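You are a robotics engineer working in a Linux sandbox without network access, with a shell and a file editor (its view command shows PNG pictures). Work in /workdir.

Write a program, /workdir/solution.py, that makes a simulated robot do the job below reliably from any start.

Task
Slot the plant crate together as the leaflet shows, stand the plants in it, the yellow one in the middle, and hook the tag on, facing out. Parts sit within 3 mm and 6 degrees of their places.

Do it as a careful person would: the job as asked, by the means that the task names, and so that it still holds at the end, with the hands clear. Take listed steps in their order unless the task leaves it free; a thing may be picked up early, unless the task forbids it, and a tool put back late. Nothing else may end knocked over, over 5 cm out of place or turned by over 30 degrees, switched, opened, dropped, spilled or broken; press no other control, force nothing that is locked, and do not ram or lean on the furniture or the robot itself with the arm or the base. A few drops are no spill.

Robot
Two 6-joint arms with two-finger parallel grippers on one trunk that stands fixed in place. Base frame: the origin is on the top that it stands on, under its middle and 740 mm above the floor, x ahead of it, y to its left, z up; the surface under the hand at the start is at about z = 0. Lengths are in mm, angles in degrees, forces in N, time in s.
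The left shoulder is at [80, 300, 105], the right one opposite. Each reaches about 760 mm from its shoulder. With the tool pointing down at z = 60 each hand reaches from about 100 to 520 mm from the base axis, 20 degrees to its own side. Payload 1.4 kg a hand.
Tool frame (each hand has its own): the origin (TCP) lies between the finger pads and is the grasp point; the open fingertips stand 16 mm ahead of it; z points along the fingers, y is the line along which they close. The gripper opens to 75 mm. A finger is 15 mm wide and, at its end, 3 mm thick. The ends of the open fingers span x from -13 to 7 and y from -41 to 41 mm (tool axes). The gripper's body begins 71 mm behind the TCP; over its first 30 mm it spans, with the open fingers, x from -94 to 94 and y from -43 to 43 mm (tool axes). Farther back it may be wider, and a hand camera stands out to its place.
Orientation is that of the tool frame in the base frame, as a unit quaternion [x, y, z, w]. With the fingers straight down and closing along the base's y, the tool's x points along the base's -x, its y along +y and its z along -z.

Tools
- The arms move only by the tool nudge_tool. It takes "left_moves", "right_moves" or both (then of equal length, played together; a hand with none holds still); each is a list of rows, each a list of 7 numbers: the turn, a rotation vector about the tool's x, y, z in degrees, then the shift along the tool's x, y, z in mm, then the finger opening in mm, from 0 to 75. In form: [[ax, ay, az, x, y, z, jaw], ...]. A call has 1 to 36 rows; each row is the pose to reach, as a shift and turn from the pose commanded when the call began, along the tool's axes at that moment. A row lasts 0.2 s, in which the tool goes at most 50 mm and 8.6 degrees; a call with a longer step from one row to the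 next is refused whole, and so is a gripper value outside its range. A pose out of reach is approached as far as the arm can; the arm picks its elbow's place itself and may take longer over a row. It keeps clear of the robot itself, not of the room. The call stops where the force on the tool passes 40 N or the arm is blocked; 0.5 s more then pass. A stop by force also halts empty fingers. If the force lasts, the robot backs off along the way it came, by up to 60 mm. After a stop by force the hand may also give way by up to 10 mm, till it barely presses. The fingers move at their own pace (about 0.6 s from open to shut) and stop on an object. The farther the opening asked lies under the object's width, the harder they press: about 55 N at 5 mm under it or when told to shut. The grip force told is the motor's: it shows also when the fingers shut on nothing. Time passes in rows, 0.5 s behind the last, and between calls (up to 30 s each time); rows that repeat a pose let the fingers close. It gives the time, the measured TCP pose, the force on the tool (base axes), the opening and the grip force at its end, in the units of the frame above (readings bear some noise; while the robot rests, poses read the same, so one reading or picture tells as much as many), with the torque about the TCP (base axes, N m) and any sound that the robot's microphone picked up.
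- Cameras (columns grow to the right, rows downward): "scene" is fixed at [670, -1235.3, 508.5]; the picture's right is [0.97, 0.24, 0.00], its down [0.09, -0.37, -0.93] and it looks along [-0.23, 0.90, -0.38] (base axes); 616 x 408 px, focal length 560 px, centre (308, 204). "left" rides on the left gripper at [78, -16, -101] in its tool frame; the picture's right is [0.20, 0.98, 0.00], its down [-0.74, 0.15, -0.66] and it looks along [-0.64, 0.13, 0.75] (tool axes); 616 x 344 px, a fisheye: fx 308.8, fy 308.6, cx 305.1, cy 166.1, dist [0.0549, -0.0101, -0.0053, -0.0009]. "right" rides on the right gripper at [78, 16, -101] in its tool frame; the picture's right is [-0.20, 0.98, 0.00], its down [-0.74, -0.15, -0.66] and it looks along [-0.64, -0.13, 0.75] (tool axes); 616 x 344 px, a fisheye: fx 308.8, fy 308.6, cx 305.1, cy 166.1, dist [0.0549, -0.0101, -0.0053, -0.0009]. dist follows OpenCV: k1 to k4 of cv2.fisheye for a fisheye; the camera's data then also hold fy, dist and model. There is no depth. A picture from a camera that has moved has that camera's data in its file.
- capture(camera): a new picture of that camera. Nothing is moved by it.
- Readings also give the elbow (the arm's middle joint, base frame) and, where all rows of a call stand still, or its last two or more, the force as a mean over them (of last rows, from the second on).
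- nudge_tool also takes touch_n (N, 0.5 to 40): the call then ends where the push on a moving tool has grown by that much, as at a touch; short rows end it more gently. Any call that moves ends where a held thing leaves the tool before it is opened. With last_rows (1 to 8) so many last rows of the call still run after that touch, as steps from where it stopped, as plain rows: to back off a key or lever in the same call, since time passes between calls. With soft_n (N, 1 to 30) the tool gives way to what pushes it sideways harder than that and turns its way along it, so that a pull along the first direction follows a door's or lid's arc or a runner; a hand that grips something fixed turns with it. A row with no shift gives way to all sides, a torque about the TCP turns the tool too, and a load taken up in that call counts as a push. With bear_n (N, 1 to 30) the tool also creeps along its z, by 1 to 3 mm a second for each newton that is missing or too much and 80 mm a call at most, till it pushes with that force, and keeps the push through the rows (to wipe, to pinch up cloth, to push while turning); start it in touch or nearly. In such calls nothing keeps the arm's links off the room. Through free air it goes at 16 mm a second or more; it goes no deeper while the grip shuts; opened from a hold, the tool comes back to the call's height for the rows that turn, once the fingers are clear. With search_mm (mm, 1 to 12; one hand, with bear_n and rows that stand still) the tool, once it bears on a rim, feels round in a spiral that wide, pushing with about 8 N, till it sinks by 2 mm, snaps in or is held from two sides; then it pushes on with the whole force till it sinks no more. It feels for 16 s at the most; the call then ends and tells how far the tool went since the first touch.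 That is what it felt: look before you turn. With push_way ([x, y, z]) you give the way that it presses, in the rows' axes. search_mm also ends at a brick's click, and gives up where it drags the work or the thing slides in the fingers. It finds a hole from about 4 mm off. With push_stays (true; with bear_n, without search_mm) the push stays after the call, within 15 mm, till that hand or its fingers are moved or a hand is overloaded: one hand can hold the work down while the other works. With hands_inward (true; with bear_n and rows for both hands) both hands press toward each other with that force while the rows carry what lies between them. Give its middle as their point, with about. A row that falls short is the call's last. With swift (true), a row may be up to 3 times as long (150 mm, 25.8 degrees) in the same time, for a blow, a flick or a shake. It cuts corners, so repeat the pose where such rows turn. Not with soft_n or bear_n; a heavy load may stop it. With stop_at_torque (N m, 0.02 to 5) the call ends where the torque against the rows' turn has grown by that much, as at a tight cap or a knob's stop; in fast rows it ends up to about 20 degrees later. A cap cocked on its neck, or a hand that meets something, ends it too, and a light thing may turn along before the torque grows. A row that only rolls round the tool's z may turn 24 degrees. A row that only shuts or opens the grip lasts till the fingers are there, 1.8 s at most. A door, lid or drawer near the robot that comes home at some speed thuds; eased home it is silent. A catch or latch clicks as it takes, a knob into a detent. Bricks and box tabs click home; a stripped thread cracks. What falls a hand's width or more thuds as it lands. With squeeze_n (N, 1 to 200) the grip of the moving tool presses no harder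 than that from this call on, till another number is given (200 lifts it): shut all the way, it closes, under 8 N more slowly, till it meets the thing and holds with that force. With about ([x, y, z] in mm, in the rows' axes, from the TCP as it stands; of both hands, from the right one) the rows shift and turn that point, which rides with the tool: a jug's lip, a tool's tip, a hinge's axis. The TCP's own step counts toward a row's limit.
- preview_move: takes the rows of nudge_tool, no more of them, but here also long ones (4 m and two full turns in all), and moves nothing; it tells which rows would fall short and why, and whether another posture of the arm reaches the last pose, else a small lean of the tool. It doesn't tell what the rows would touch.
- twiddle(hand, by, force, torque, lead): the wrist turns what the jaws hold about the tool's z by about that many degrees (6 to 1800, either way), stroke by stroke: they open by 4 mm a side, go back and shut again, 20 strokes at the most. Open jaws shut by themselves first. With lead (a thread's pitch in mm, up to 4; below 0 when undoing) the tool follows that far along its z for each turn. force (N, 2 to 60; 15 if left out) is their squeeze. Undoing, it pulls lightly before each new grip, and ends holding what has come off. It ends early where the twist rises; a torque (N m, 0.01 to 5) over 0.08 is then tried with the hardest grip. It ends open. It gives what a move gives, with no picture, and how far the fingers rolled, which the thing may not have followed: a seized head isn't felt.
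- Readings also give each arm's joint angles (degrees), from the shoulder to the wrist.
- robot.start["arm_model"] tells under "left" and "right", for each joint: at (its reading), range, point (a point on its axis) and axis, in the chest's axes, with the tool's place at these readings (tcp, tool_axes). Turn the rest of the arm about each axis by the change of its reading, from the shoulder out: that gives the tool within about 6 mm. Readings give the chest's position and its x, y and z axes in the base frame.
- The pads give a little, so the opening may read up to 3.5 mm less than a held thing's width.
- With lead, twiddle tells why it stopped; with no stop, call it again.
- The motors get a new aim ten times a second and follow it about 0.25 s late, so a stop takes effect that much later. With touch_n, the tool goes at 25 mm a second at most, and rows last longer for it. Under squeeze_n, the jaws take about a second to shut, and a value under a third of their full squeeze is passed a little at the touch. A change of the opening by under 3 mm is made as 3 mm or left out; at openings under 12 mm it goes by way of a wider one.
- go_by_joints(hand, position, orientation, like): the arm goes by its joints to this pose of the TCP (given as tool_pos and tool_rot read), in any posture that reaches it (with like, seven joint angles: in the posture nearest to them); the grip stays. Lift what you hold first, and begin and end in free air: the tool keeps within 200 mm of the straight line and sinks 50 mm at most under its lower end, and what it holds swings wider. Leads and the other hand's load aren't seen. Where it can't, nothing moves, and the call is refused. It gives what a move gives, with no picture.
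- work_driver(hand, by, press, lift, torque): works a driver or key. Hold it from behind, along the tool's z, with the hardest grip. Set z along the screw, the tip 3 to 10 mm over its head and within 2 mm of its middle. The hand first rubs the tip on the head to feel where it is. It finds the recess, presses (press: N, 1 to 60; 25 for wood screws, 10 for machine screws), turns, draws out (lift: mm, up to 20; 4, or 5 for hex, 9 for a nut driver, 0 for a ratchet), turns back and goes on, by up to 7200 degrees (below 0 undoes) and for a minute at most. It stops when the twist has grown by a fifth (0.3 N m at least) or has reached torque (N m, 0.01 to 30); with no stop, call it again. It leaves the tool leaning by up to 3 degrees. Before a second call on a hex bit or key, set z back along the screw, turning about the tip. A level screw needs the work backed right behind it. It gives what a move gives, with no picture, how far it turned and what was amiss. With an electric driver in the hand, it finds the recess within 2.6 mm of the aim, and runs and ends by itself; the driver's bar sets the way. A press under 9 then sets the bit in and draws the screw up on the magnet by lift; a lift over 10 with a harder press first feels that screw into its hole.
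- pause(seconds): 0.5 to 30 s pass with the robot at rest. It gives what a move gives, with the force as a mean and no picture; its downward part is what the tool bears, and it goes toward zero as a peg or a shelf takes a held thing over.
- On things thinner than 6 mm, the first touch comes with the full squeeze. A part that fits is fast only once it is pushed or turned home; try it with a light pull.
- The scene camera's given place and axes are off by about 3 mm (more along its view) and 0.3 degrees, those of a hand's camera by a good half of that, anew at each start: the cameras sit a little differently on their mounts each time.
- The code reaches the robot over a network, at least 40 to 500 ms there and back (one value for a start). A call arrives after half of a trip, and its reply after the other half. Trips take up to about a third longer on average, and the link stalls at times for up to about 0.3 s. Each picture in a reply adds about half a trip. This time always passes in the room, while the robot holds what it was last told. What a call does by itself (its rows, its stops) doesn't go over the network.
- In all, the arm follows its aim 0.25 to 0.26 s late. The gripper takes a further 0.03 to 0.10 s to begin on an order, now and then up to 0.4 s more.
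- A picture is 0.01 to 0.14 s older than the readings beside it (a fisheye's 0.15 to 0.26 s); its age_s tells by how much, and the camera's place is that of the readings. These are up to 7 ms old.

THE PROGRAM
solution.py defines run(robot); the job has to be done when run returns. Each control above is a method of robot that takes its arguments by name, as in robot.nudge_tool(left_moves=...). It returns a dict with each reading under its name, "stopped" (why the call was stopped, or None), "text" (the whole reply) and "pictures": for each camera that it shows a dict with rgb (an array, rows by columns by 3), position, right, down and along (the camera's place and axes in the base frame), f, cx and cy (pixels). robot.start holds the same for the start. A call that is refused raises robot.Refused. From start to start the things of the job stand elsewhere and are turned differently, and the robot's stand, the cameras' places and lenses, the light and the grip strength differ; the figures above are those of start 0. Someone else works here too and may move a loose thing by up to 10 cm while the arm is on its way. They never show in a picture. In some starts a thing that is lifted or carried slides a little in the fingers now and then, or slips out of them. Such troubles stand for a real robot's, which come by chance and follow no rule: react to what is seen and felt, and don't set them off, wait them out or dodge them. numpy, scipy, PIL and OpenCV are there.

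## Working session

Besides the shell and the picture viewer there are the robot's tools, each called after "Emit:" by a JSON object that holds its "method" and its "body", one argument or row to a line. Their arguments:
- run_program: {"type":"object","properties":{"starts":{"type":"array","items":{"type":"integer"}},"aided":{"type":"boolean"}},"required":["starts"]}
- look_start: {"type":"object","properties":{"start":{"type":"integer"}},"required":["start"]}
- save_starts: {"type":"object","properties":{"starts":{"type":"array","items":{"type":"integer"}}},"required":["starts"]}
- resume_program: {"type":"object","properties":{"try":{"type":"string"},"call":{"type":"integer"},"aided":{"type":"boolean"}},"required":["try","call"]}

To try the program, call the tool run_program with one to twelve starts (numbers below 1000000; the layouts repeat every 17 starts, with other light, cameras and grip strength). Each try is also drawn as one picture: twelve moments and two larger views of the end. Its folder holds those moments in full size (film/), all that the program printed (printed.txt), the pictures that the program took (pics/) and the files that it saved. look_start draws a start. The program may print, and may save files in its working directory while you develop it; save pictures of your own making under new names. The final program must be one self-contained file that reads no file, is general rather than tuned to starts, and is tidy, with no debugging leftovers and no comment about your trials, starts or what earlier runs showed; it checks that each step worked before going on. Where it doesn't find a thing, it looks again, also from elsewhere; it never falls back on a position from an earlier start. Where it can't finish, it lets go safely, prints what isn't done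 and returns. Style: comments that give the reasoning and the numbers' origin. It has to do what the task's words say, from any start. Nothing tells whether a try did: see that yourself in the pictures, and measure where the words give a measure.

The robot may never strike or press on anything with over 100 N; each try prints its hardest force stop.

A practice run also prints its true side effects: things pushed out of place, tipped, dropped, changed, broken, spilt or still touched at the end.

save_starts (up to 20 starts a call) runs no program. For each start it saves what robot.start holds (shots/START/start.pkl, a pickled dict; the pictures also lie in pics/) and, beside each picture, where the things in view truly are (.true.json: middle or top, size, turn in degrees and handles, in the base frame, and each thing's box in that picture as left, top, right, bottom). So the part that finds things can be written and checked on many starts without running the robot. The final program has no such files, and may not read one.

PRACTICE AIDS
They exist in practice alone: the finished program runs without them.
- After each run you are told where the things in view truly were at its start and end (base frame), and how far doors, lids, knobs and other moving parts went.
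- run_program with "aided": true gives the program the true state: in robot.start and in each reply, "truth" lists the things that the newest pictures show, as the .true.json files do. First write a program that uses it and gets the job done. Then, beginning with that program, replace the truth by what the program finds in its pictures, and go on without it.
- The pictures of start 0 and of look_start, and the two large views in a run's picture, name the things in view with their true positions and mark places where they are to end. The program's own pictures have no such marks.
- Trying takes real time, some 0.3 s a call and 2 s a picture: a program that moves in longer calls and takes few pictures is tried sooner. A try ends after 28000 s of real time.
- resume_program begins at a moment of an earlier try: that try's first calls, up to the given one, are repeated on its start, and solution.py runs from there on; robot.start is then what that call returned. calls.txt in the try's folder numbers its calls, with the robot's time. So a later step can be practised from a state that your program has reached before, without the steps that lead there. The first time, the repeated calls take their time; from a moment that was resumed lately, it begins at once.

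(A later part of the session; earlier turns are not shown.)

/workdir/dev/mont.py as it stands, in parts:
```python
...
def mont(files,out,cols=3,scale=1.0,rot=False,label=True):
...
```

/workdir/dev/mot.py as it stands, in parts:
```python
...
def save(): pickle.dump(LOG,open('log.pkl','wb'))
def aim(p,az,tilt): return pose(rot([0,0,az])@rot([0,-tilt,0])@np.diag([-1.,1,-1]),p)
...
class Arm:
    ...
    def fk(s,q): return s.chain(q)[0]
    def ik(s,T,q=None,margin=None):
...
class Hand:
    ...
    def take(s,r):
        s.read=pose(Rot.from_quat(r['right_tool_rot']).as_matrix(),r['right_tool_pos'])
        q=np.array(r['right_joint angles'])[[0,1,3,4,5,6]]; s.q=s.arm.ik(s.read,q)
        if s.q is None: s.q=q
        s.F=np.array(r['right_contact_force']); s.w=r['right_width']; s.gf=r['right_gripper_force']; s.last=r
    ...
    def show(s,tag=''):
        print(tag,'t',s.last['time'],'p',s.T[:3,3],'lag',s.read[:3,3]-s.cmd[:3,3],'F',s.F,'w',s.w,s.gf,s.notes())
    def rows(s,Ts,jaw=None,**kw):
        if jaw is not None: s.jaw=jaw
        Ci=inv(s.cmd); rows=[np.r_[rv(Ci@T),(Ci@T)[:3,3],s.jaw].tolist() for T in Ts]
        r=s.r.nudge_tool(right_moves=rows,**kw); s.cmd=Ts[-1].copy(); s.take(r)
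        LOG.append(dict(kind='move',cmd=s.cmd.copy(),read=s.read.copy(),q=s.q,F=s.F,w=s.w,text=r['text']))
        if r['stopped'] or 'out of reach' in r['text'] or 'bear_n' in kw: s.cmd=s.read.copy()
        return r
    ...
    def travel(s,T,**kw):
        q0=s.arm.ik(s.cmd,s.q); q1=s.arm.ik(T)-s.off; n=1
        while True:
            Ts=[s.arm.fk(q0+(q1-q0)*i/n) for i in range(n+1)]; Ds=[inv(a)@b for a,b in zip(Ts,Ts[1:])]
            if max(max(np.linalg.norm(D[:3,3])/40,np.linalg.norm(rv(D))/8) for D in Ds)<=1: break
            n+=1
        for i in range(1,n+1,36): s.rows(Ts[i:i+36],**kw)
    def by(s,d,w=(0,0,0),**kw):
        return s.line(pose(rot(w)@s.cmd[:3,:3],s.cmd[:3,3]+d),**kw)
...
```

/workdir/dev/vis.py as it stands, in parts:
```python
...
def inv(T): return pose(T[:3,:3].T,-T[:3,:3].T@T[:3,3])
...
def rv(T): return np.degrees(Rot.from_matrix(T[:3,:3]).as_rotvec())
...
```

View /workdir/start0/pics/000_scene.png

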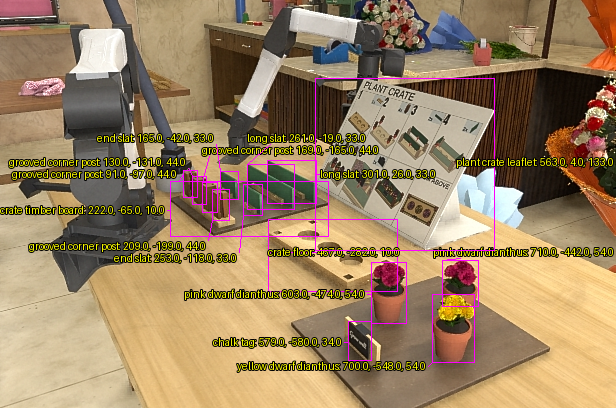

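```bash
cd /workdir; cat dev/mont.py; ls runs/005_start0 runs/005_start0/pics | head -60; cat > dev/t3.py <<'E'
import sys; sys.path.insert(0,'/workdir/dev')
import pickle, numpy as np, cv2
from mont import mont
L=pickle.load(open('runs/005_start0/log.pkl','rb'))
P=[e for e in L if e['kind']=='pic' and e['tag']=='pots']
mont([p['pic']['rgb'][::-1,::-1,::-1].copy() for p in P],'v/pots.png',2,1.4)
E
python3 dev/t3.py; cat shots/0/pics/*scene*.true.json
```

```text
import cv2,sys,numpy as np,glob,os
def mont(files,out,cols=3,scale=1.0,rot=False,label=True):
    ims=[]
    for f in files:
        im=cv2.imread(f) if isinstance(f,str) else f
        if rot: im=im[::-1,::-1].copy()
        im=cv2.resize(im,None,fx=scale,fy=scale,interpolation=cv2.INTER_CUBIC if scale>1 else cv2.INTER_AREA)
        if label and isinstance(f,str): cv2.putText(im,os.path.basename(f)[:-4],(4,14),0,0.5,(0,0,255),1)
        ims.append(im)
    h=max(i.shape[0] for i in ims); w=max(i.shape[1] for i in ims)
    ims=[cv2.copyMakeBorder(i,0,h-i.shape[0],0,w-i.shape[1],0) for i in ims]
    while len(ims)%cols: ims.append(np.zeros_like(ims[0]))
    cv2.imwrite(out,np.vstack([np.hstack(ims[i:i+cols]) for i in range(0,len(ims),cols)]))
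if __name__=='__main__':
    mont(sys.argv[4:],sys.argv[1],int(sys.argv[2]),float(sys.argv[3]))
runs/005_start0:
calls.txt
film
film.png
log.pkl
pics
printed.txt
solution.py

runs/005_start0/pics:
000_left.json
000_left.png
000_right.json
000_right.png
000_scene.json
000_scene.png
003_right.json
003_right.png
006_right.json
006_right.png
008_right.json
008_right.png
011_right.json
011_right.png
013_right.json
013_right.png
016_right.json
016_right.png
018_right.json
018_right.png
021_right.json
021_right.png
023_right.json
023_right.png
026_right.json
026_right.png
028_right.json
028_right.png
031_right.json
031_right.png
033_right.json
033_right.png
036_right.json
036_right.png
041_right.json
041_right.png
044_right.json
044_right.png
047_right.json
047_right.png
053_right.json
053_right.png
056_right.json
056_right.png
059_right.json
059_right.png
065_right.json
065_right.png
068_right.json
068_right.png
{"time_s": 0.0, "things": [{"name": "crate floor", "centre": [467.0, -282.0, 10.0], "size": [252.0, 118.0, 20.0], "yaw": -39.0, "tilt": 0, "foot_top_z": [0.0, 20.0], "box": [268, 219, 397, 291]}, {"name": "grooved corner post", "centre": [91.0, -97.0, 44.0], "size": [24.0, 24.0, 69.0], "yaw": -41.0, "tilt": 0, "foot_top_z": [9.0, 78.0], "box": [183, 170, 197, 197]}, {"name": "grooved corner post", "centre": [130.0, -131.0, 44.0], "size": [24.0, 24.0, 69.0], "yaw": 49.0, "tilt": 0, "foot_top_z": [9.0, 78.0], "box": [192, 176, 206, 204]}, {"name": "grooved corner post", "centre": [169.0, -165.0, 44.0], "size": [24.0, 24.0, 69.0], "yaw": 49.0, "tilt": 0, "foot_top_z": [9.0, 78.0], "box": [202, 182, 217, 212]}, {"name": "grooved corner post", "centre": [209.0, -199.0, 44.0], "size": [24.0, 24.0, 69.0], "yaw": -41.0, "tilt": 0, "foot_top_z": [9.0, 78.0], "box": [212, 189, 229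, 220]}, {"name": "long slat", "centre": [301.0, 26.0, 33.0], "size": [210.0, 6.0, 50.0], "yaw": -41.0, "tilt": 0, "foot_top_z": [8.0, 58.0], "box": [267, 160, 316, 203]}, {"name": "long slat", "centre": [261.0, -19.0, 33.0], "size": [210.0, 6.0, 50.0], "yaw": -41.0, "tilt": 0, "foot_top_z": [8.0, 58.0], "box": [247, 164, 294, 209]}, {"name": "end slat", "centre": [165.0, -42.0, 33.0], "size": [76.0, 6.0, 50.0], "yaw": -41.0, "tilt": 0, "foot_top_z": [8.0, 58.0], "box": [220, 171, 238, 199]}, {"name": "end slat", "centre": [253.0, -118.0, 33.0], "size": [76.0, 6.0, 50.0], "yaw": -41.0, "tilt": 0, "foot_top_z": [8.0, 58.0], "box": [243, 184, 262, 215]}, {"name": "pink dwarf dianthus", "centre": [603.0, -474.0, 54.0], "size": [53.0, 53.0, 91.0], "yaw": 44.0, "tilt": 0, "foot_top_z": [8.0, 99.0], "box": [371, 262, 406, 323]}, {"name": "yellow dwarf dianthus", "centre": [700.0, -548.0, 54.0], "size": [53.0, 53.0, 91.0], "yaw": 114.0, "tilt": 0, "foot_top_z": [8.0, 99.0], "box": [432, 294, 474, 362]}, {"name": "pink dwarf dianthus", "centre": [710.0, -442.0, 54.0], "size": [53.0, 53.0, 91.0], "yaw": -176.0, "tilt": 0, "foot_top_z": [8.0, 99.0], "box": [442, 260, 478, 306]}, {"name": "chalk tag", "centre": [579.0, -580.0, 34.0], "size": [50.0, 14.0, 34.0], "yaw": -46.0, "tilt": 1, "foot_top_z": [17.0, 51.0], "box": [348, 321, 371, 360]}, {"name": "plant crate leaflet", "centre": [563.0, 4.0, 133.0], "size": [420.0, 193.0, 265.0], "yaw": -45.0, "tilt": 0, "foot_top_z": [0.0, 265.0], "box": [315, 78, 494, 250]}, {"name": "crate timber board", "centre": [222.0, -65.0, 10.0], "size": [240.0, 300.0, 20.0], "yaw": -41.0, "tilt": 0, "foot_top_z": [0.0, 20.0], "box": [170, 181, 328, 236]}]}
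```

View /workdir/v/pots.png

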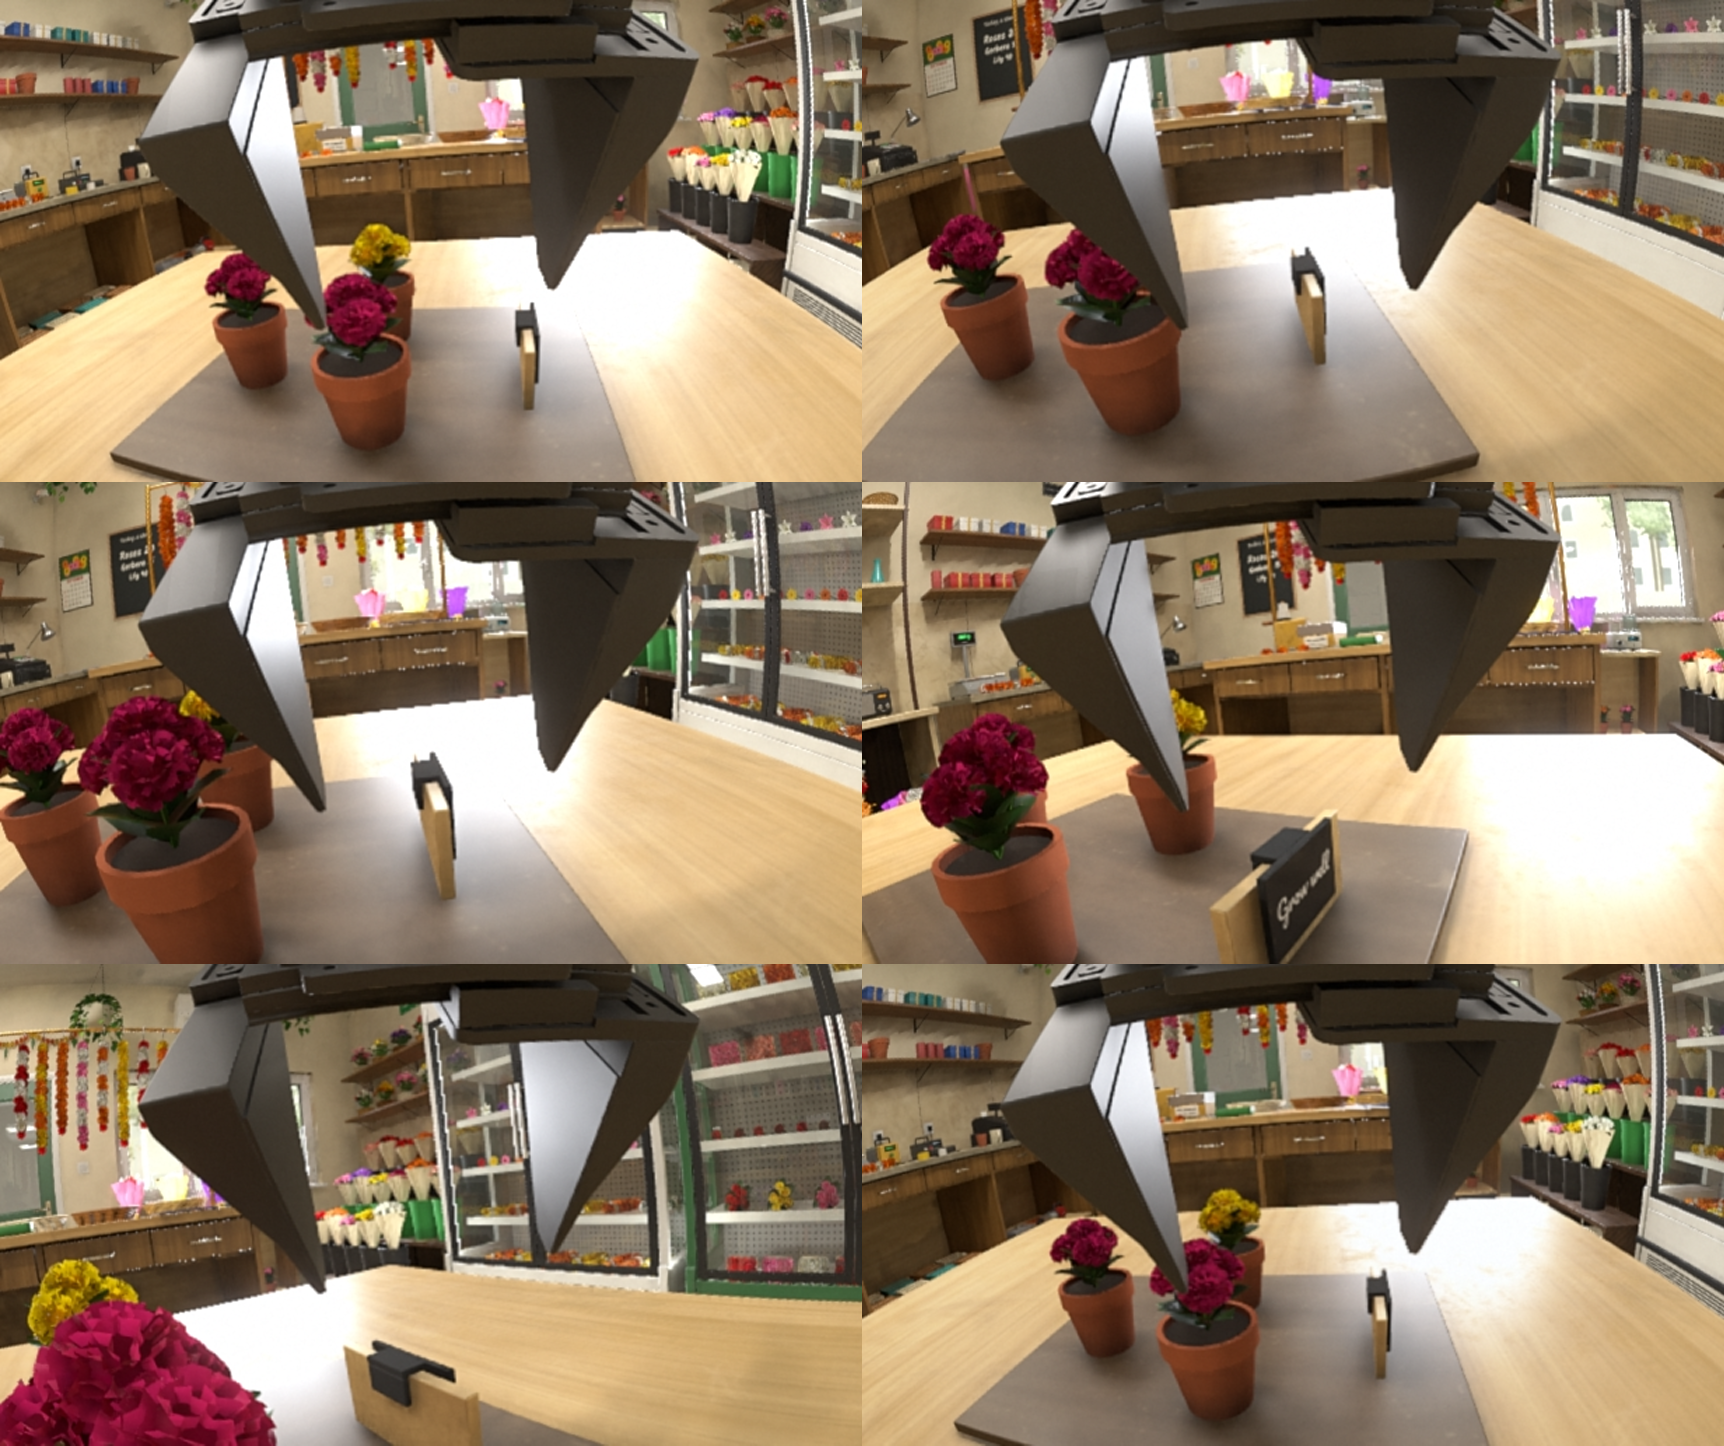

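View /workdir/runs/005_start0/film.png

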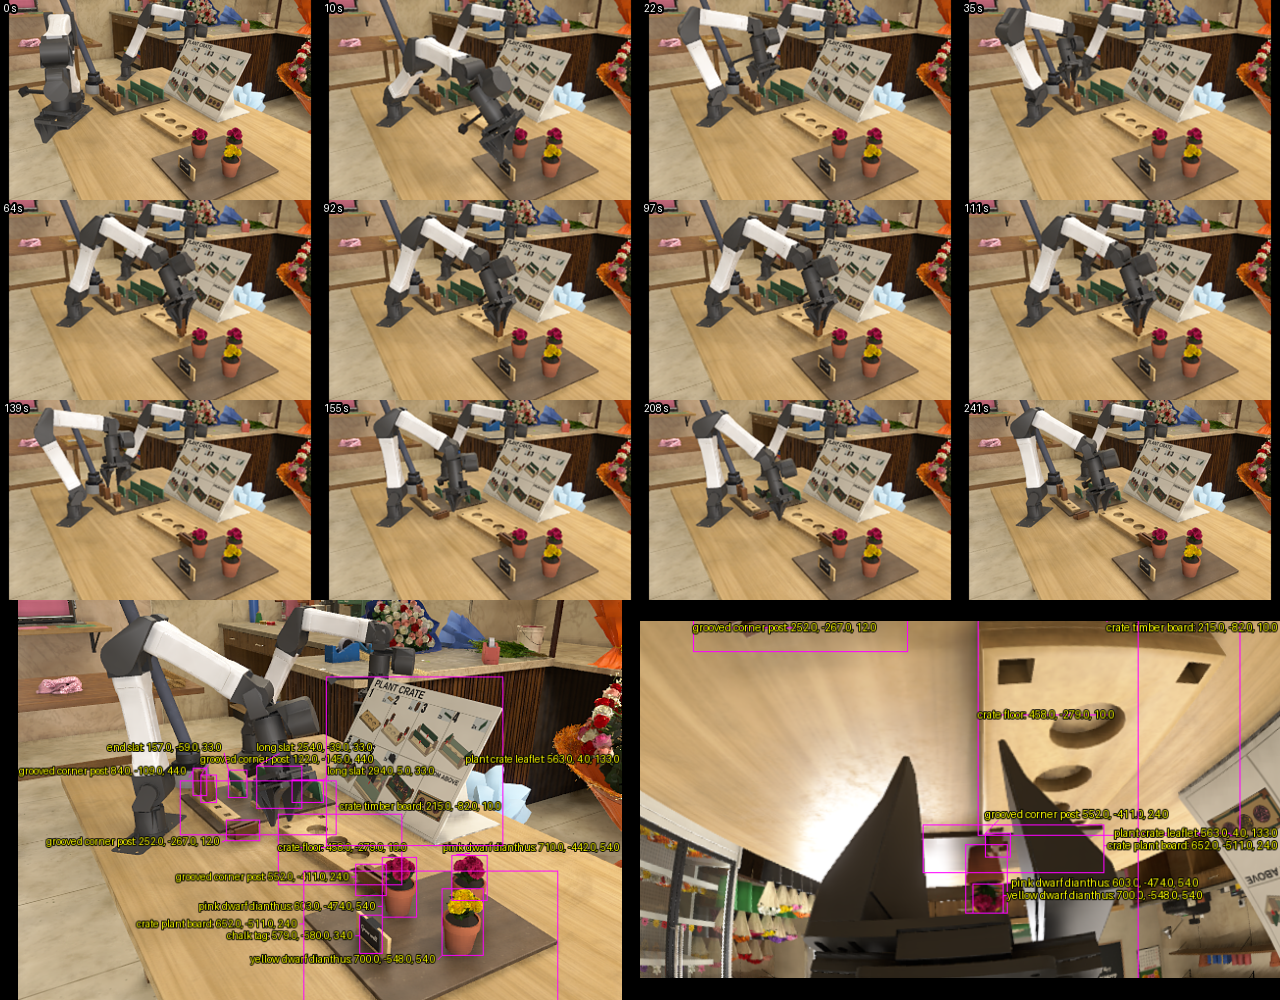

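```bash
cd /workdir; cut -c1-330 runs/005_start0/printed.txt | sed -n 8,75p
```

```text
see rack n 923 good 0.90 [229.8 -69.8   0.1] [  0.    0.1 -42.3] off [ 0.  -0.2 -0.2  0.6  3.3 -0.8]
see rack n 438 good 0.94 [227.9 -79.4   0.1] [  0.    0.1 -42.2] off [ 0.  -0.5  0.5  0.9  3.3 -0.4]
see rack n 505 good 0.83 [228.  -79.    0.1] [  0.    0.1 -42.7] off [-0.  -0.6  0.5  0.8  3.3 -0.4]
grip t 31.7 p [ 173.  -178.5   62.5] lag [-0.3  0.2  0.6] F [-0.9  1.   0.1] w 23.0 55.4 
see rack n 464 good 0.77 [228.3 -79.5   0.2] [ -0.    0.1 -42.7] off [ 0.  -0.7  0.7  0.8  3.4 -0.3]
lift t 34.6 p [ 172.7 -180.4  109.2] lag [-0.5 -1.5 -2.4] F [-0.4 -2.6 -4.5] w 23.0 55.2 
 held n 103 good 0.85 change [-0.7 -0.5  0.1] [-0.3 -0.7 -0.4] in hand [21.4 -1.3 36.2] sd [0.24, 0.44, 0.35, 0.53, 0.19, 0.95]
see floor n 26 good 1.00 [ 475.9 -302.3    0.6] [  0.1   0.2 -38.5] off [-0.   1.  -1.  -0.9  3.2 -2.5]
 held n 103 good 0.95 change [0.  0.1 0. ] [ 0.1 -0.   0.1] in hand [21.5 -1.2 36.2] sd [0.22, 0.35, 0.26, 0.43, 0.19, 0.92]
   tenon [-5.3 -1.  41.4] rot [-0.5 -1.3 -0.6]
see floor n 71 good 1.00 [ 473.2 -296.5   -0.6] [ -0.2  -0.2 -40.6] off [ 0.   0.5 -0.6  0.3  2.9 -1.1]
 held n 103 good 0.95 change [-0.   0.1  0.1] [-0.1  0.1 -0.2] in hand [21.6 -1.3 36.1] sd [0.2, 0.33, 0.25, 0.43, 0.19, 0.84]
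   tenon [-0.5  1.  13. ] rot [0.4 1.4 0.8]
settled 3 t 45.6 p [ 530.7 -402.4   76. ] lag [-1.6 -0.5 -5. ] F [-0.9  0.  -1.1] w 23.0 55.0 
see floor n 65 good 0.95 [ 469.8 -296.4   -0.6] [  0.   -0.3 -39.3] off [-0.   0.3 -0.4  0.5  2.9 -1.6]
 held n 103 good 0.99 change [-0.   0.1  0.1] [0.1 0.1 0.1] in hand [21.6 -1.3 36. ] sd [0.19, 0.33, 0.26, 0.43, 0.18, 0.81]
   tenon [ 0.4 -1.1  3.6] rot [-0.8  0.3 -0.9]
search (0, 0) t 64.1 p [ 528.9 -404.6   72.2] lag [0. 0. 0.] F [-2.6  1.1  9.6] w 23.0 55.3 the right tool went since the first touch: [-0.2, 0.2, 0.4]
see floor n 64 good 1.00 [ 475.5 -294.3    0.2] [ -0.2   0.3 -41.9] off [ 0.   0.4 -0.5  0.   3.1 -0.3]
 held n 102 good 1.00 change [-0.1  0.3  0.2] [0.5 0.1 0.2] in hand [21.8 -1.3 35.7] sd [0.18, 0.35, 0.27, 0.48, 0.18, 0.8]
   tenon [9.7 2.9 0.2] rot [ 3.7 -7.7  1.5]
out t 66.4 p [ 525.5 -402.4   64.9] lag [ -5.9   2.4 -29.6] F [-1.8  0.6  0.7] w 23.0 55.7 
see floor n 69 good 0.99 [ 469.7 -295.9   -0.8] [ -0.1  -0.1 -40.8] off [-0.   0.1 -0.2  0.3  3.  -1. ]
 held n 101 good 0.88 change [ 0.   0.3 -0. ] [0.3 0.1 0.3] in hand [22.1 -1.3 35.5] sd [0.2, 0.34, 0.24, 0.5, 0.19, 0.82]
   tenon [-0.9 -0.7 -9.4] rot [-1.5  2.3 -1. ]
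settled 3 t 72.3 p [ 523.6 -401.4   72.9] lag [-17.7   4.8 -48.9] F [ 8.3 -1.5  1.7] w 23.0 54.5 
see floor n 63 good 1.00 [ 467.6 -293.2   -0.2] [ -0.1  -0.3 -42.3] off [ 0.   0.1 -0.1  0.4  3.1 -0.6]
 held n 102 good 0.94 change [-0.  -0.1 -0. ] [-0.1 -0.1 -0.1] in hand [22.  -1.3 35.6] sd [0.2, 0.33, 0.25, 0.45, 0.2, 0.83]
   tenon [ 0.4  0.3 -1.2] rot [-0.5  1.4  1.4]
search (2, 0) t 91.6 p [ 520.9 -402.4   60.6] lag [0. 0. 0.] F [-1.7  0.9 11.1] w 23.0 54.9 the right tool went since the first touch: [-0.5, -0.1, -0.2]
see floor n 69 good 1.00 [ 461.5 -298.5   -1. ] [  0.1  -0.1 -37.9] off [-0.   0.1 -0.3  0.4  3.  -0.9]
 held n 95 good 0.93 change [-0.1  2.2  0.8] [2.6 0.2 0.3] in hand [23.5 -1.4 33.8] sd [0.2, 0.35, 0.25, 0.64, 0.24, 0.84]
   tenon [ 0.   0.1 -9.7] rot [ 1.1 -1.4 -1.6]
out t 93.8 p [ 521.2 -400.8   62.9] lag [ -0.4   1.7 -20.9] F [-9.8 -0.3  0.8] w 23.0 55.3 
see floor n 68 good 1.00 [ 459.8 -296.1   -0.5] [  0.   -0.2 -38.2] off [ 0.   0.  -0.1  0.4  3.1 -0.8]
 held n 90 good 0.87 change [ 0.1  0.1 -0. ] [ 0.4 -0.   0.2] in hand [23.6 -1.4 33.7] sd [0.2, 0.34, 0.23, 0.55, 0.25, 0.84]
   tenon [-1.  -0.1 -9.6] rot [-0.4  2.1 -0.5]
settled 3 t 99.2 p [ 522.6 -396.3   75.2] lag [ -6.    3.4 -37.2] F [3.  0.6 0.5] w 23.0 54.6 
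see floor n 61 good 0.95 [ 462.3 -301.4   -3.9] [  0.4  -1.4 -35.4] off [-0.   0.9 -1.8  1.7  2.5 -2.1]
 held n 90 good 0.91 change [-0.  -0.1 -0. ] [-0.   0.1 -0. ] in hand [23.5 -1.4 33.8] sd [0.21, 0.32, 0.23, 0.49, 0.25, 0.88]
   tenon [-6.7  2.7  6.6] rot [-1.1  1.8 -1.1]
search (0, 2) t 105.2 p [ 541.3 -399.    74.2] lag [0. 0. 0.] F [ 1.8 -0.2  9.5] w 23.0 54.9 the right tool went since the first touch: [15.4, -2.1, 0.8]
see floor n 56 good 0.94 [ 464.7 -290.3    0.4] [ -0.5   0.2 -42.4] off [ 0.   0.3 -0.6  1.5  4.2  2. ]
 held n 92 good 1.00 change [-0.1  0.  -0. ] [ 0.2  0.  -0.3] in hand [23.5 -1.5 33.8] sd [0.19, 0.31, 0.22, 0.49, 0.23, 0.82]
   tenon [19.7 14.5  0.2] rot [ 3.5 -4.8  1.3]
out t 107.6 p [ 530.5 -399.    73.3] lag [ -7.    1.3 -21.9] F [-3.1  0.4  0. ] w 23.0 54.8 
see floor n 63 good 0.95 [ 460.3 -295.1    1. ] [  0.1   0.3 -39.1] off [-0.   0.4 -0.7  1.   3.4  0. ]
 held n 90 good 0.93 change [ 0.1 -0.1 -0. ] [-0.  -0.   0.3] in hand [23.4 -1.4 33.9] sd [0.21, 0.34, 0.23, 0.49, 0.25, 0.9]
   tenon [0.9 5.3 0.3] rot [ 0.3 -0.6 -0.9]
settled 3 t 113.4 p [ 514.6 -399.8   73.2] lag [  0.    4.5 -19. ] F [-1.2  0.6  0.1] w 23.0 54.4 
see floor n 60 good 1.00 [ 459.  -296.9    0.3] [ -0.1  -0.  -39.1] off [-0.   0.  -0.3  1.1  3.3  0.1]
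 held n 90 good 0.97 change [0.  0.2 0. ] [ 0. -0.  0.] in hand [23.6 -1.4 33.8] sd [0.21, 0.33, 0.23, 0.48, 0.24, 0.9]
   tenon [-7.3 -1.9  1. ] rot [ 0.   1.4 -0.1]
search (-2, -2) t 131.8 p [ 512.8 -397.7   71.7] lag [0. 0. 0.] F [-0.1  0.4 10.6] w 23.0 54.9 the right tool went since the first touch: [-0.1, -0.1, 0.5]
see floor n 55 good 1.00 [ 461.  -294.8   -0.2] [  0.1  -0.  -38.7] off [-0.   0.5 -1.   1.1  3.1 -0.3]
 held n 90 good 0.99 change [-0.   0.7  0.2] [ 1.1  0.  -0.1] in hand [24.  -1.4 33.2] sd [0.2, 0.32, 0.21, 0.51, 0.24, 0.87]
   tenon [-2.8 -1.5  0.9] rot [ 0.6 -2.9 -0.7]
open t 133.9 p [ 498.7 -393.5   39. ] lag [-17.    4.4 -33.3] F [-1.   0.4  2.2] w 40.0 0.0 
see floor n 224 good 0.57 [ 456.4 -295.7    0.7] [ -0.1   0.  -37.7] off [-0.  -0.3  0.3  0.5  2.6 -1.1]
see rack n 314 good 0.99 [230.7 -75.8  -0. ] [ -0.    0.  -42.7] off [-0.   0.3 -0.6  1.   3.3 -0.1]
see rack n 328 good 0.67 [230.6 -73.9  -0.3] [ -0.    0.1 -42.8] off [ 0.   0.7 -1.2  0.9  3.3 -0.2]
grip t 148.1 p [ 199.2 -233.4   46.7] lag [-30.2   7.    6.6] F [ 0.2 -0.9 -0.1] w 0.0 37.7 
see rack n 181 good 0.31 [240.7 -79.4  -2.1] [ -1.2  -0.  -47.4] off [ 0.   0.6 -0.4 -1.7  2.1  0.7]
lift t 150.7 p [ 207.9 -228.2   89.6] lag [-24.6   4.9   4.1] F [-1.2  0.5 -1.9] w 0.0 37.8 
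 held n 49 good 0.24 change [-0.2  0.4 -0.2] [ 0.1 -0.1 -0.1] in hand [11.5 19.9 16.7] sd [1.46, 0.25, 1.26, 0.85, 1.41, 1.43]
see floor n 287 good 0.99 [ 459.8 -296.9   -0.2] [ -0.1  -0.  -38.3] off [-0.   0.3 -0.7  0.6  2.5 -0.8]
 held n 53 good 0.15 change [-0.4  0.8 -0.3] [-0.1 -0.1 -0.1] in hand [11.9 20.8 16.8] sd [1.63, 0.33, 1.4, 0.42, 1.47, 1.49]
   tenon [-34.6 -23.8  35.2] rot [-5.6  9.3  2.5]
```

```bash
cd /workdir; cat > dev/t3.py <<'E'
import sys; sys.path.insert(0,'/workdir/dev')
import pickle, numpy as np, cv2
L=pickle.load(open('runs/005_start0/log.pkl','rb'))
m=[e for e in L if e['kind']=='move']; print(m[3]['text']); print(repr(m[3]['read']))
p=[e for e in L if e['kind']=='pic'][2]['pic']; print({k:v for k,v in p.items() if k!='rgb'})
s=pickle.load(open('shots/0/start.pkl','rb')); print({k:v for k,v in s.items() if k not in('pictures','text')})
E
python3 dev/t3.py; sed -n 36,60p runs/005_start0/calls.txt | cut -c1-250
```

```text
time: 8.0
left_tool_pos: [397.1, 296.9, 123.0]
left_tool_rot: [0.0, 1.0, 0.0, -0.007]
left_contact_force: [-0.5, 0.6, -0.4]
left_moment: [-0.01, 0.0, -0.01]
left_width: 74.9
left_gripper_force: 0.1
left_joint angles: [0.4, 25.3, 0.0, 74.1, 81.4, 90.0, 0.5]
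left_elbow: [193.0, 299.0, 344.2]
right_tool_pos: [543.9, -542.8, 79.3]
right_tool_rot: [0.371, 0.878, -0.116, 0.281]
right_contact_force: [1.0, 0.0, 1.2]
right_moment: [0.06, 0.1, -0.04]
right_width: 74.9
right_gripper_force: 0.1
right_joint angles: [-24.4, 40.5, 0.0, 64.1, 41.9, 102.0, 17.8]
right_elbow: [233.9, -379.0, 305.9]
right joints allow a turn about the tool's z of: [100.0, -140.0]
chest position: [-0.1, -0.0, 105.1]
chest axes: [[1.0, 0.0, 0.0], [0.0, 1.0, 0.0], [0.0, 0.0, 1.0]]
array([[-5.67203694e-01,  7.15993534e-01,  4.06980624e-01,
         5.43900000e+02],
       [ 5.85732240e-01,  6.98090399e-01, -4.11810075e-01,
        -5.42800000e+02],
       [-5.78962617e-01,  4.80147701e-03, -8.15339950e-01,
         7.93000000e+01],
       [ 0.00000000e+00,  0.00000000e+00,  0.00000000e+00,
         1.00000000e+00]])
{'position': array([ 471.1, -444.3,  116.7]), 'right': array([0.8168, 0.564 , 0.1215]), 'down': array([ 0.0433, -0.27  ,  0.9619]), 'along': array([ 0.5753, -0.7804, -0.2449]), 'f': 308.8, 'cx': 305.1, 'cy': 166.1, 'fy': 308.6, 'dist': array([ 0.0549, -0.0101, -0.0053, -0.0009]), 'model': 'fisheye', 'age_s': 0.22}
{'stopped': None, 'time': 0.0, 'left_tool_pos': [397.1, 297.1, 123.0], 'left_tool_rot': [-0.001, 1.0, 0.0, -0.007], 'left_contact_force': [-1.0, 0.2, 0.2], 'left_moment': [-0.03, 0.0, 0.0], 'left_width': 74.9, 'left_gripper_force': 0.2, 'left_joint angles': [0.4, 25.3, 0.0, 74.1, 81.4, 90.0, 0.5], 'left_elbow': [193.0, 299.0, 344.2], 'right_tool_pos': [188.8, -627.9, 121.2], 'right_tool_rot': [0.001, 1.0, -0.007, -0.001], 'right_contact_force': [0.1, -0.8, 0.1], 'right_moment': [-0.03, 0.01, 0.01], 'right_width': 74.9, 'right_gripper_force': 0.0, 'right_joint angles': [-62.0, 21.3, 0.0, 80.1, 77.9, 90.5, -61.9], 'right_elbow': [114.0, -402.1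, 351.0], 'chest position': [-0.1, -0.0, 105.1], 'chest axes': [[1.0, 0.0, 0.0], [0.0, 1.0, 0.0], [0.0, 0.0, 1.0]], 'arm_model': {'left': {'at': [0.41, 25.28, 0.0, 74.12, 81.38, 89.97, 0.47], 'range': [[-148.0, 173.0], [-88.0, 118.0], [0.0, 0.0], [2.0, 175.0], [-88.0, 88.0], [2.0, 178.0], [-118.0, 118.0]], 'point': [[60.0, 300.0, -40.9], [80.0, 299.8, 0.0], [80.0, 299.8, 0.0], [192.7, 299.0, 238.7], [444.2, 297.2, 257.9], [482.7, 297.0, 183.4], [442.8, 297.2, 148.6]], 'axis': [[0.0, 0.0, -1.0], [0.0071, 1.0, 0.0], [0.0, 0.0, 0.0], [0.0071, 1.0, 0.0], [0.0071, 1.0, 0.0], [0.9999, -0.0071, -0.0136], [0.0136, 0.0005, 0.9999]], 'slides': [False, False, False, False, False, False, False], 'tcp': [397.0, 297.1, 18.2], 'tool_axes': [[-0.9999, -0.001, 0.0136], [-0.001, 1.0, -0.0005], [-0.0136, -0.0005, -0.9999]]}, 'right': {'at': [-62.01, 21.32, 0.0, 80.06, 77.94, 90.46, -61.89], 'range': [[-148.0, 173.0], [-88.0, 118.0], [0.0, 0.0], [2.0, 175.0], [-88.0, 88.0], [2.0, 178.0], [-118.0, 118.0]], 'point': [[60.0, -300.0, -40.9], [69.4, -317.6, 0.0], [69.4, -317.6, 0.0], [114.5, -402.4, 246.0], [232.7, -625.0, 256.4], [251.6, -660.6, 182.9], [233.0, -626.2, 147.1]], 'axis': [[0.0, 0.0, 1.0], [0.8831, 0.4693, 0.0], [0.0, 0.0, 0.0], [0.8831, 0.4693, 0.0], [0.8831, 0.4693, 0.0], [-0.4692, 0.883, -0.0117], [-0.0016, -0.0142, -0.9999]], 'slides': [False, False, False, False, False, False, False], 'tcp': [188.8, -628.0, 16.2], 'tool_axes': [[-1.0, 0.0021, 0.0016], [0.0021, 0.9999, -0.0142], [-0.0016, -0.0142, -0.9999]]}}}
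36 64.3 s capture
37 66.4 s nudge_tool
38 67.6 s nudge_tool
39 67.8 s capture
40 69.4 s nudge_tool
41 70.4 s nudge_tool
42 71.3 s nudge_tool
43 72.3 s nudge_tool
44 72.5 s capture
45 91.6 s nudge_tool
46 91.8 s capture
47 93.8 s nudge_tool
48 94.8 s nudge_tool
49 95.0 s capture
50 96.4 s nudge_tool
51 97.3 s nudge_tool
52 98.2 s nudge_tool
53 99.2 s nudge_tool
54 99.4 s capture
55 105.2 s nudge_tool
56 105.5 s capture
57 107.6 s nudge_tool
58 108.8 s nudge_tool
59 109.0 s capture
60 110.5 s nudge_tool
```

```bash
cd /workdir; cat > solution.py <<'E'
import sys; sys.path.insert(0,'/workdir/dev')
from mot import *
np.set_printoptions(precision=2)
def run(robot):
    try: main(robot)
    finally: save()
def main(robot):
    H=Hand(robot); A=H.arm
    T=aim([380,-500,70],-30,20)
    H.travel(T,jaw=0); q0=A.ik(T); print('q0',q0)
    # joint staircase
    x=0
    for d in [.1]*10+[-.1]*20+[.1]*10:
        x+=d; r=H.rows([A.fk(q0+x*np.array([1,1,1,2,2,2]))])
        print('%.1f'%x,H.q-q0,np.array(r['right_joint angles'])[[0,1,3,4,5,6]]-q0,H.F)
    for i in range(3):
        H.take(robot.pause(seconds=1)); print('pause',H.q-q0,H.read[:3,3])
    H.travel(aim([380,-500,32],-30,20))
    for d in [-3]*15+[3]*17:
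        H.by([0,0,d]); print('cmd z %.1f'%H.cmd[2,3],'lag',H.read[:3,3]-H.cmd[:3,3],'z %.1f'%H.read[2,3],rv(H.read@inv(H.cmd)),'F',H.F,H.last['stopped'])
        if H.last['stopped']: break
    H.travel(aim([380,-500,40],-30,20))
    for tn in(2,5):
        c=H.cmd.copy(); H.by([0,0,-45],step=3,touch_n=tn); H.show('touch'); z=H.read.copy()
        H.by([0,0,30]); H.show('up'); print(H.read[:3,3]-z[:3,3])
        r=robot.go_by_joints(hand='right',position=c[:3,3].tolist(),orientation=Rot.from_matrix(c[:3,:3]).as_quat().tolist()); H.take(r); H.cmd=c; H.show('joints')
        H.by([0,0,0]); H.show('still')
E
```

```text
(no output)
```

Emit:
{"method": "run_program", "body": {
  "starts": [0],
  "aided": true
}}

```text
start 0: the program ran to its end; ended at 86 s after 86 calls; force stops 0; side effects: none; picture: runs/006_start0/film.png
truly, at the start (base frame, mm): crate floor middle [467.0, -282.0, 10.0], turned -39.0 degrees; grooved corner post middle [91.0, -97.0, 44.0], turned -41.0 degrees; grooved corner post middle [130.0, -131.0, 44.0], turned 49.0 degrees; grooved corner post middle [169.0, -165.0, 44.0], turned 49.0 degrees; grooved corner post middle [209.0, -199.0, 44.0], turned -41.0 degrees; long slat middle [301.0, 26.0, 33.0], turned -41.0 degrees; long slat middle [261.0, -19.0, 33.0], turned -41.0 degrees; end slat middle [165.0, -42.0, 33.0], turned -41.0 degrees; end slat middle [253.0, -118.0, 33.0], turned -41.0 degrees; pink dwarf dianthus middle [603.0, -474.0, 54.0], turned 44.0 degrees; yellow dwarf dianthus middle [700.0, -548.0, 54.0], turned 114.0 degrees; pink dwarf dianthus middle [710.0, -442.0, 54.0], turned -176.0 degrees; chalk tag middle [579.0, -580.0, 34.0], turned -46.0 degrees; plant crate leaflet middle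 [563.0, 4.0, 133.0], turned -45.0 degrees; crate timber board middle [222.0, -65.0, 10.0], turned -41.0 degrees
truly, at the end (base frame, mm): crate floor middle [467.0, -282.0, 10.0], turned -39.0 degrees; grooved corner post middle [91.0, -97.0, 44.0], turned -41.0 degrees; grooved corner post middle [130.0, -131.0, 44.0], turned 49.0 degrees; grooved corner post middle [169.0, -165.0, 44.0], turned 49.0 degrees; grooved corner post middle [209.0, -199.0, 44.0], turned -41.0 degrees; long slat middle [301.0, 26.0, 33.0], turned -41.0 degrees; long slat middle [261.0, -19.0, 33.0], turned -41.0 degrees; pink dwarf dianthus middle [603.0, -474.0, 54.0], turned 44.0 degrees; yellow dwarf dianthus middle [700.0, -548.0, 54.0], turned 114.0 degrees; pink dwarf dianthus middle [710.0, -442.0, 54.0], turned -176.0 degrees; chalk tag middle [579.0, -580.0, 34.0], turned -46.0 degrees; crate plant board middle [652.0, -511.0, 24.0], turned -46.0 degrees; plant crate leaflet middle [563.0, 4.0, 133.0], turned -45.0 degrees; crate timber board middle [222.0, -65.0, 10.0], turned -41.0 degrees
 [-0.88 -0.87  0.23] F [-3.1  1.8 17.2] None
cmd z -10.0 lag [-0.5 -1.5 28.3] z 18.3 [-0.88 -0.87  0.23] F [-2.4  2.  15.8] None
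cmd z -7.0 lag [-0.5 -1.6 25.4] z 18.4 [-0.88 -0.87  0.23] F [-3.6  2.5 14.2] None
cmd z -4.0 lag [-0.4 -1.4 22.6] z 18.6 [-0.88 -0.87  0.23] F [-4.4  2.6 12.5] None
cmd z -1.0 lag [-0.5 -1.5 19.7] z 18.7 [-0.88 -0.87  0.23] F [-4.7  2.4 10.3] None
cmd z 2.0 lag [-0.2 -1.1 16.7] z 18.7 [-0.88 -0.87  0.23] F [-3.9  3.8  7.9] None
cmd z 5.0 lag [-0.2 -1.1 13.9] z 18.9 [-0.88 -0.87  0.23] F [-4.5  1.9  5.5] None
cmd z 8.0 lag [-0.3 -1.2 11. ] z 19.0 [-0.88 -0.87  0.23] F [-4.5  1.9  4.5] None
cmd z 11.0 lag [-0.3 -1.3  8.2] z 19.2 [-0.88 -0.87  0.23] F [-4.8  2.8  0.5] None
cmd z 14.0 lag [-0.1 -1.6  5.3] z 19.3 [-0.7  -0.69  0.13] F [-4.5  3.2  1.2] None
cmd z 17.0 lag [-0.8 -0.7  3.2] z 20.2 [-0.51 -0.37  0.27] F [-3.6  1.6  0.2] None
cmd z 20.0 lag [-0.6 -1.   0.4] z 20.4 [-0.33 -0.18  0.17] F [-1.9  1.5 -0.4] None
cmd z 23.0 lag [-0.8 -0.7 -1. ] z 22.0 [-0.13  0.13  0.2 ] F [-1.3  1.1 -0.2] None
cmd z 26.0 lag [-0.8 -0.6 -2.2] z 23.8 [-0.08  0.24  0.09] F [-0.5  0.2 -1.1] None
cmd z 29.0 lag [-1.6 -0.4 -4. ] z 25.0 [0.09 0.43 0.1 ] F [-0.6  0.4 -1.1] None
cmd z 32.0 lag [-0.3 -0.7 -3.4] z 28.6 [-0.05  0.35  0.08] F [-0.3  0.  -0.4] None
cmd z 35.0 lag [-1.  -0.  -3.6] z 31.4 [0.12 0.54 0.09] F [ 2.2 -1.9 -0.8] None
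cmd z 38.0 lag [-1.3 -0.  -4.1] z 33.9 [0.09 0.43 0.1 ] F [-0.7  0.1 -0.4] None
touch t 77.3 p [ 379.5 -500.4   36.4] lag [0. 0. 0.] F [ 5.4 -2.5  0.7] w 0.0 42.5 stopped in row 2 (right hand): the force on the tool changed by as much as was asked; the commanded pose now lies on the row's line, as far along as the tool got
up t 78.4 p [ 378.9 -500.4   63.3] lag [-0.6  0.  -3.1] F [-1.   0.  -2.3] w 0.0 42.0 
[-0.6  0.  26.9]
joints t 79.4 p [ 380.6 -501.    43.3] lag [ 0.6 -1.   3.3] F [-0.2  0.1  3.1] w 0.0 42.6 
still t 80.3 p [ 380.7 -501.2   43.4] lag [ 0.7 -1.2  3.4] F [ 0.6 -0.4  0.7] w 0.0 42.2 
touch t 83.2 p [ 380.5 -501.7   19.6] lag [0. 0. 0.] F [1.5 0.4 1. ] w 0.0 42.5 stopped in row 10 (right hand): the force on the tool changed by as much as was asked; the commanded pose now lies on the row's line, as far along as the tool got
up t 84.1 p [ 378.  -500.    46.1] lag [-2.5  1.7 -3.5] F [ 0.5  0.2 -2.7] w 0.0 41.9 
[-2.5  1.7 26.5]
joints t 85.0 p [ 380.3 -501.1   44. ] lag [ 0.3 -1.1  4. ] F [ 1.3 -0.3  1.9] w 0.0 42.1 
still t 86.0 p [ 380.3 -501.    44. ] lag [ 0.3 -1.   4. ] F [0.  0.3 0.8] w 0.0 42.0
```

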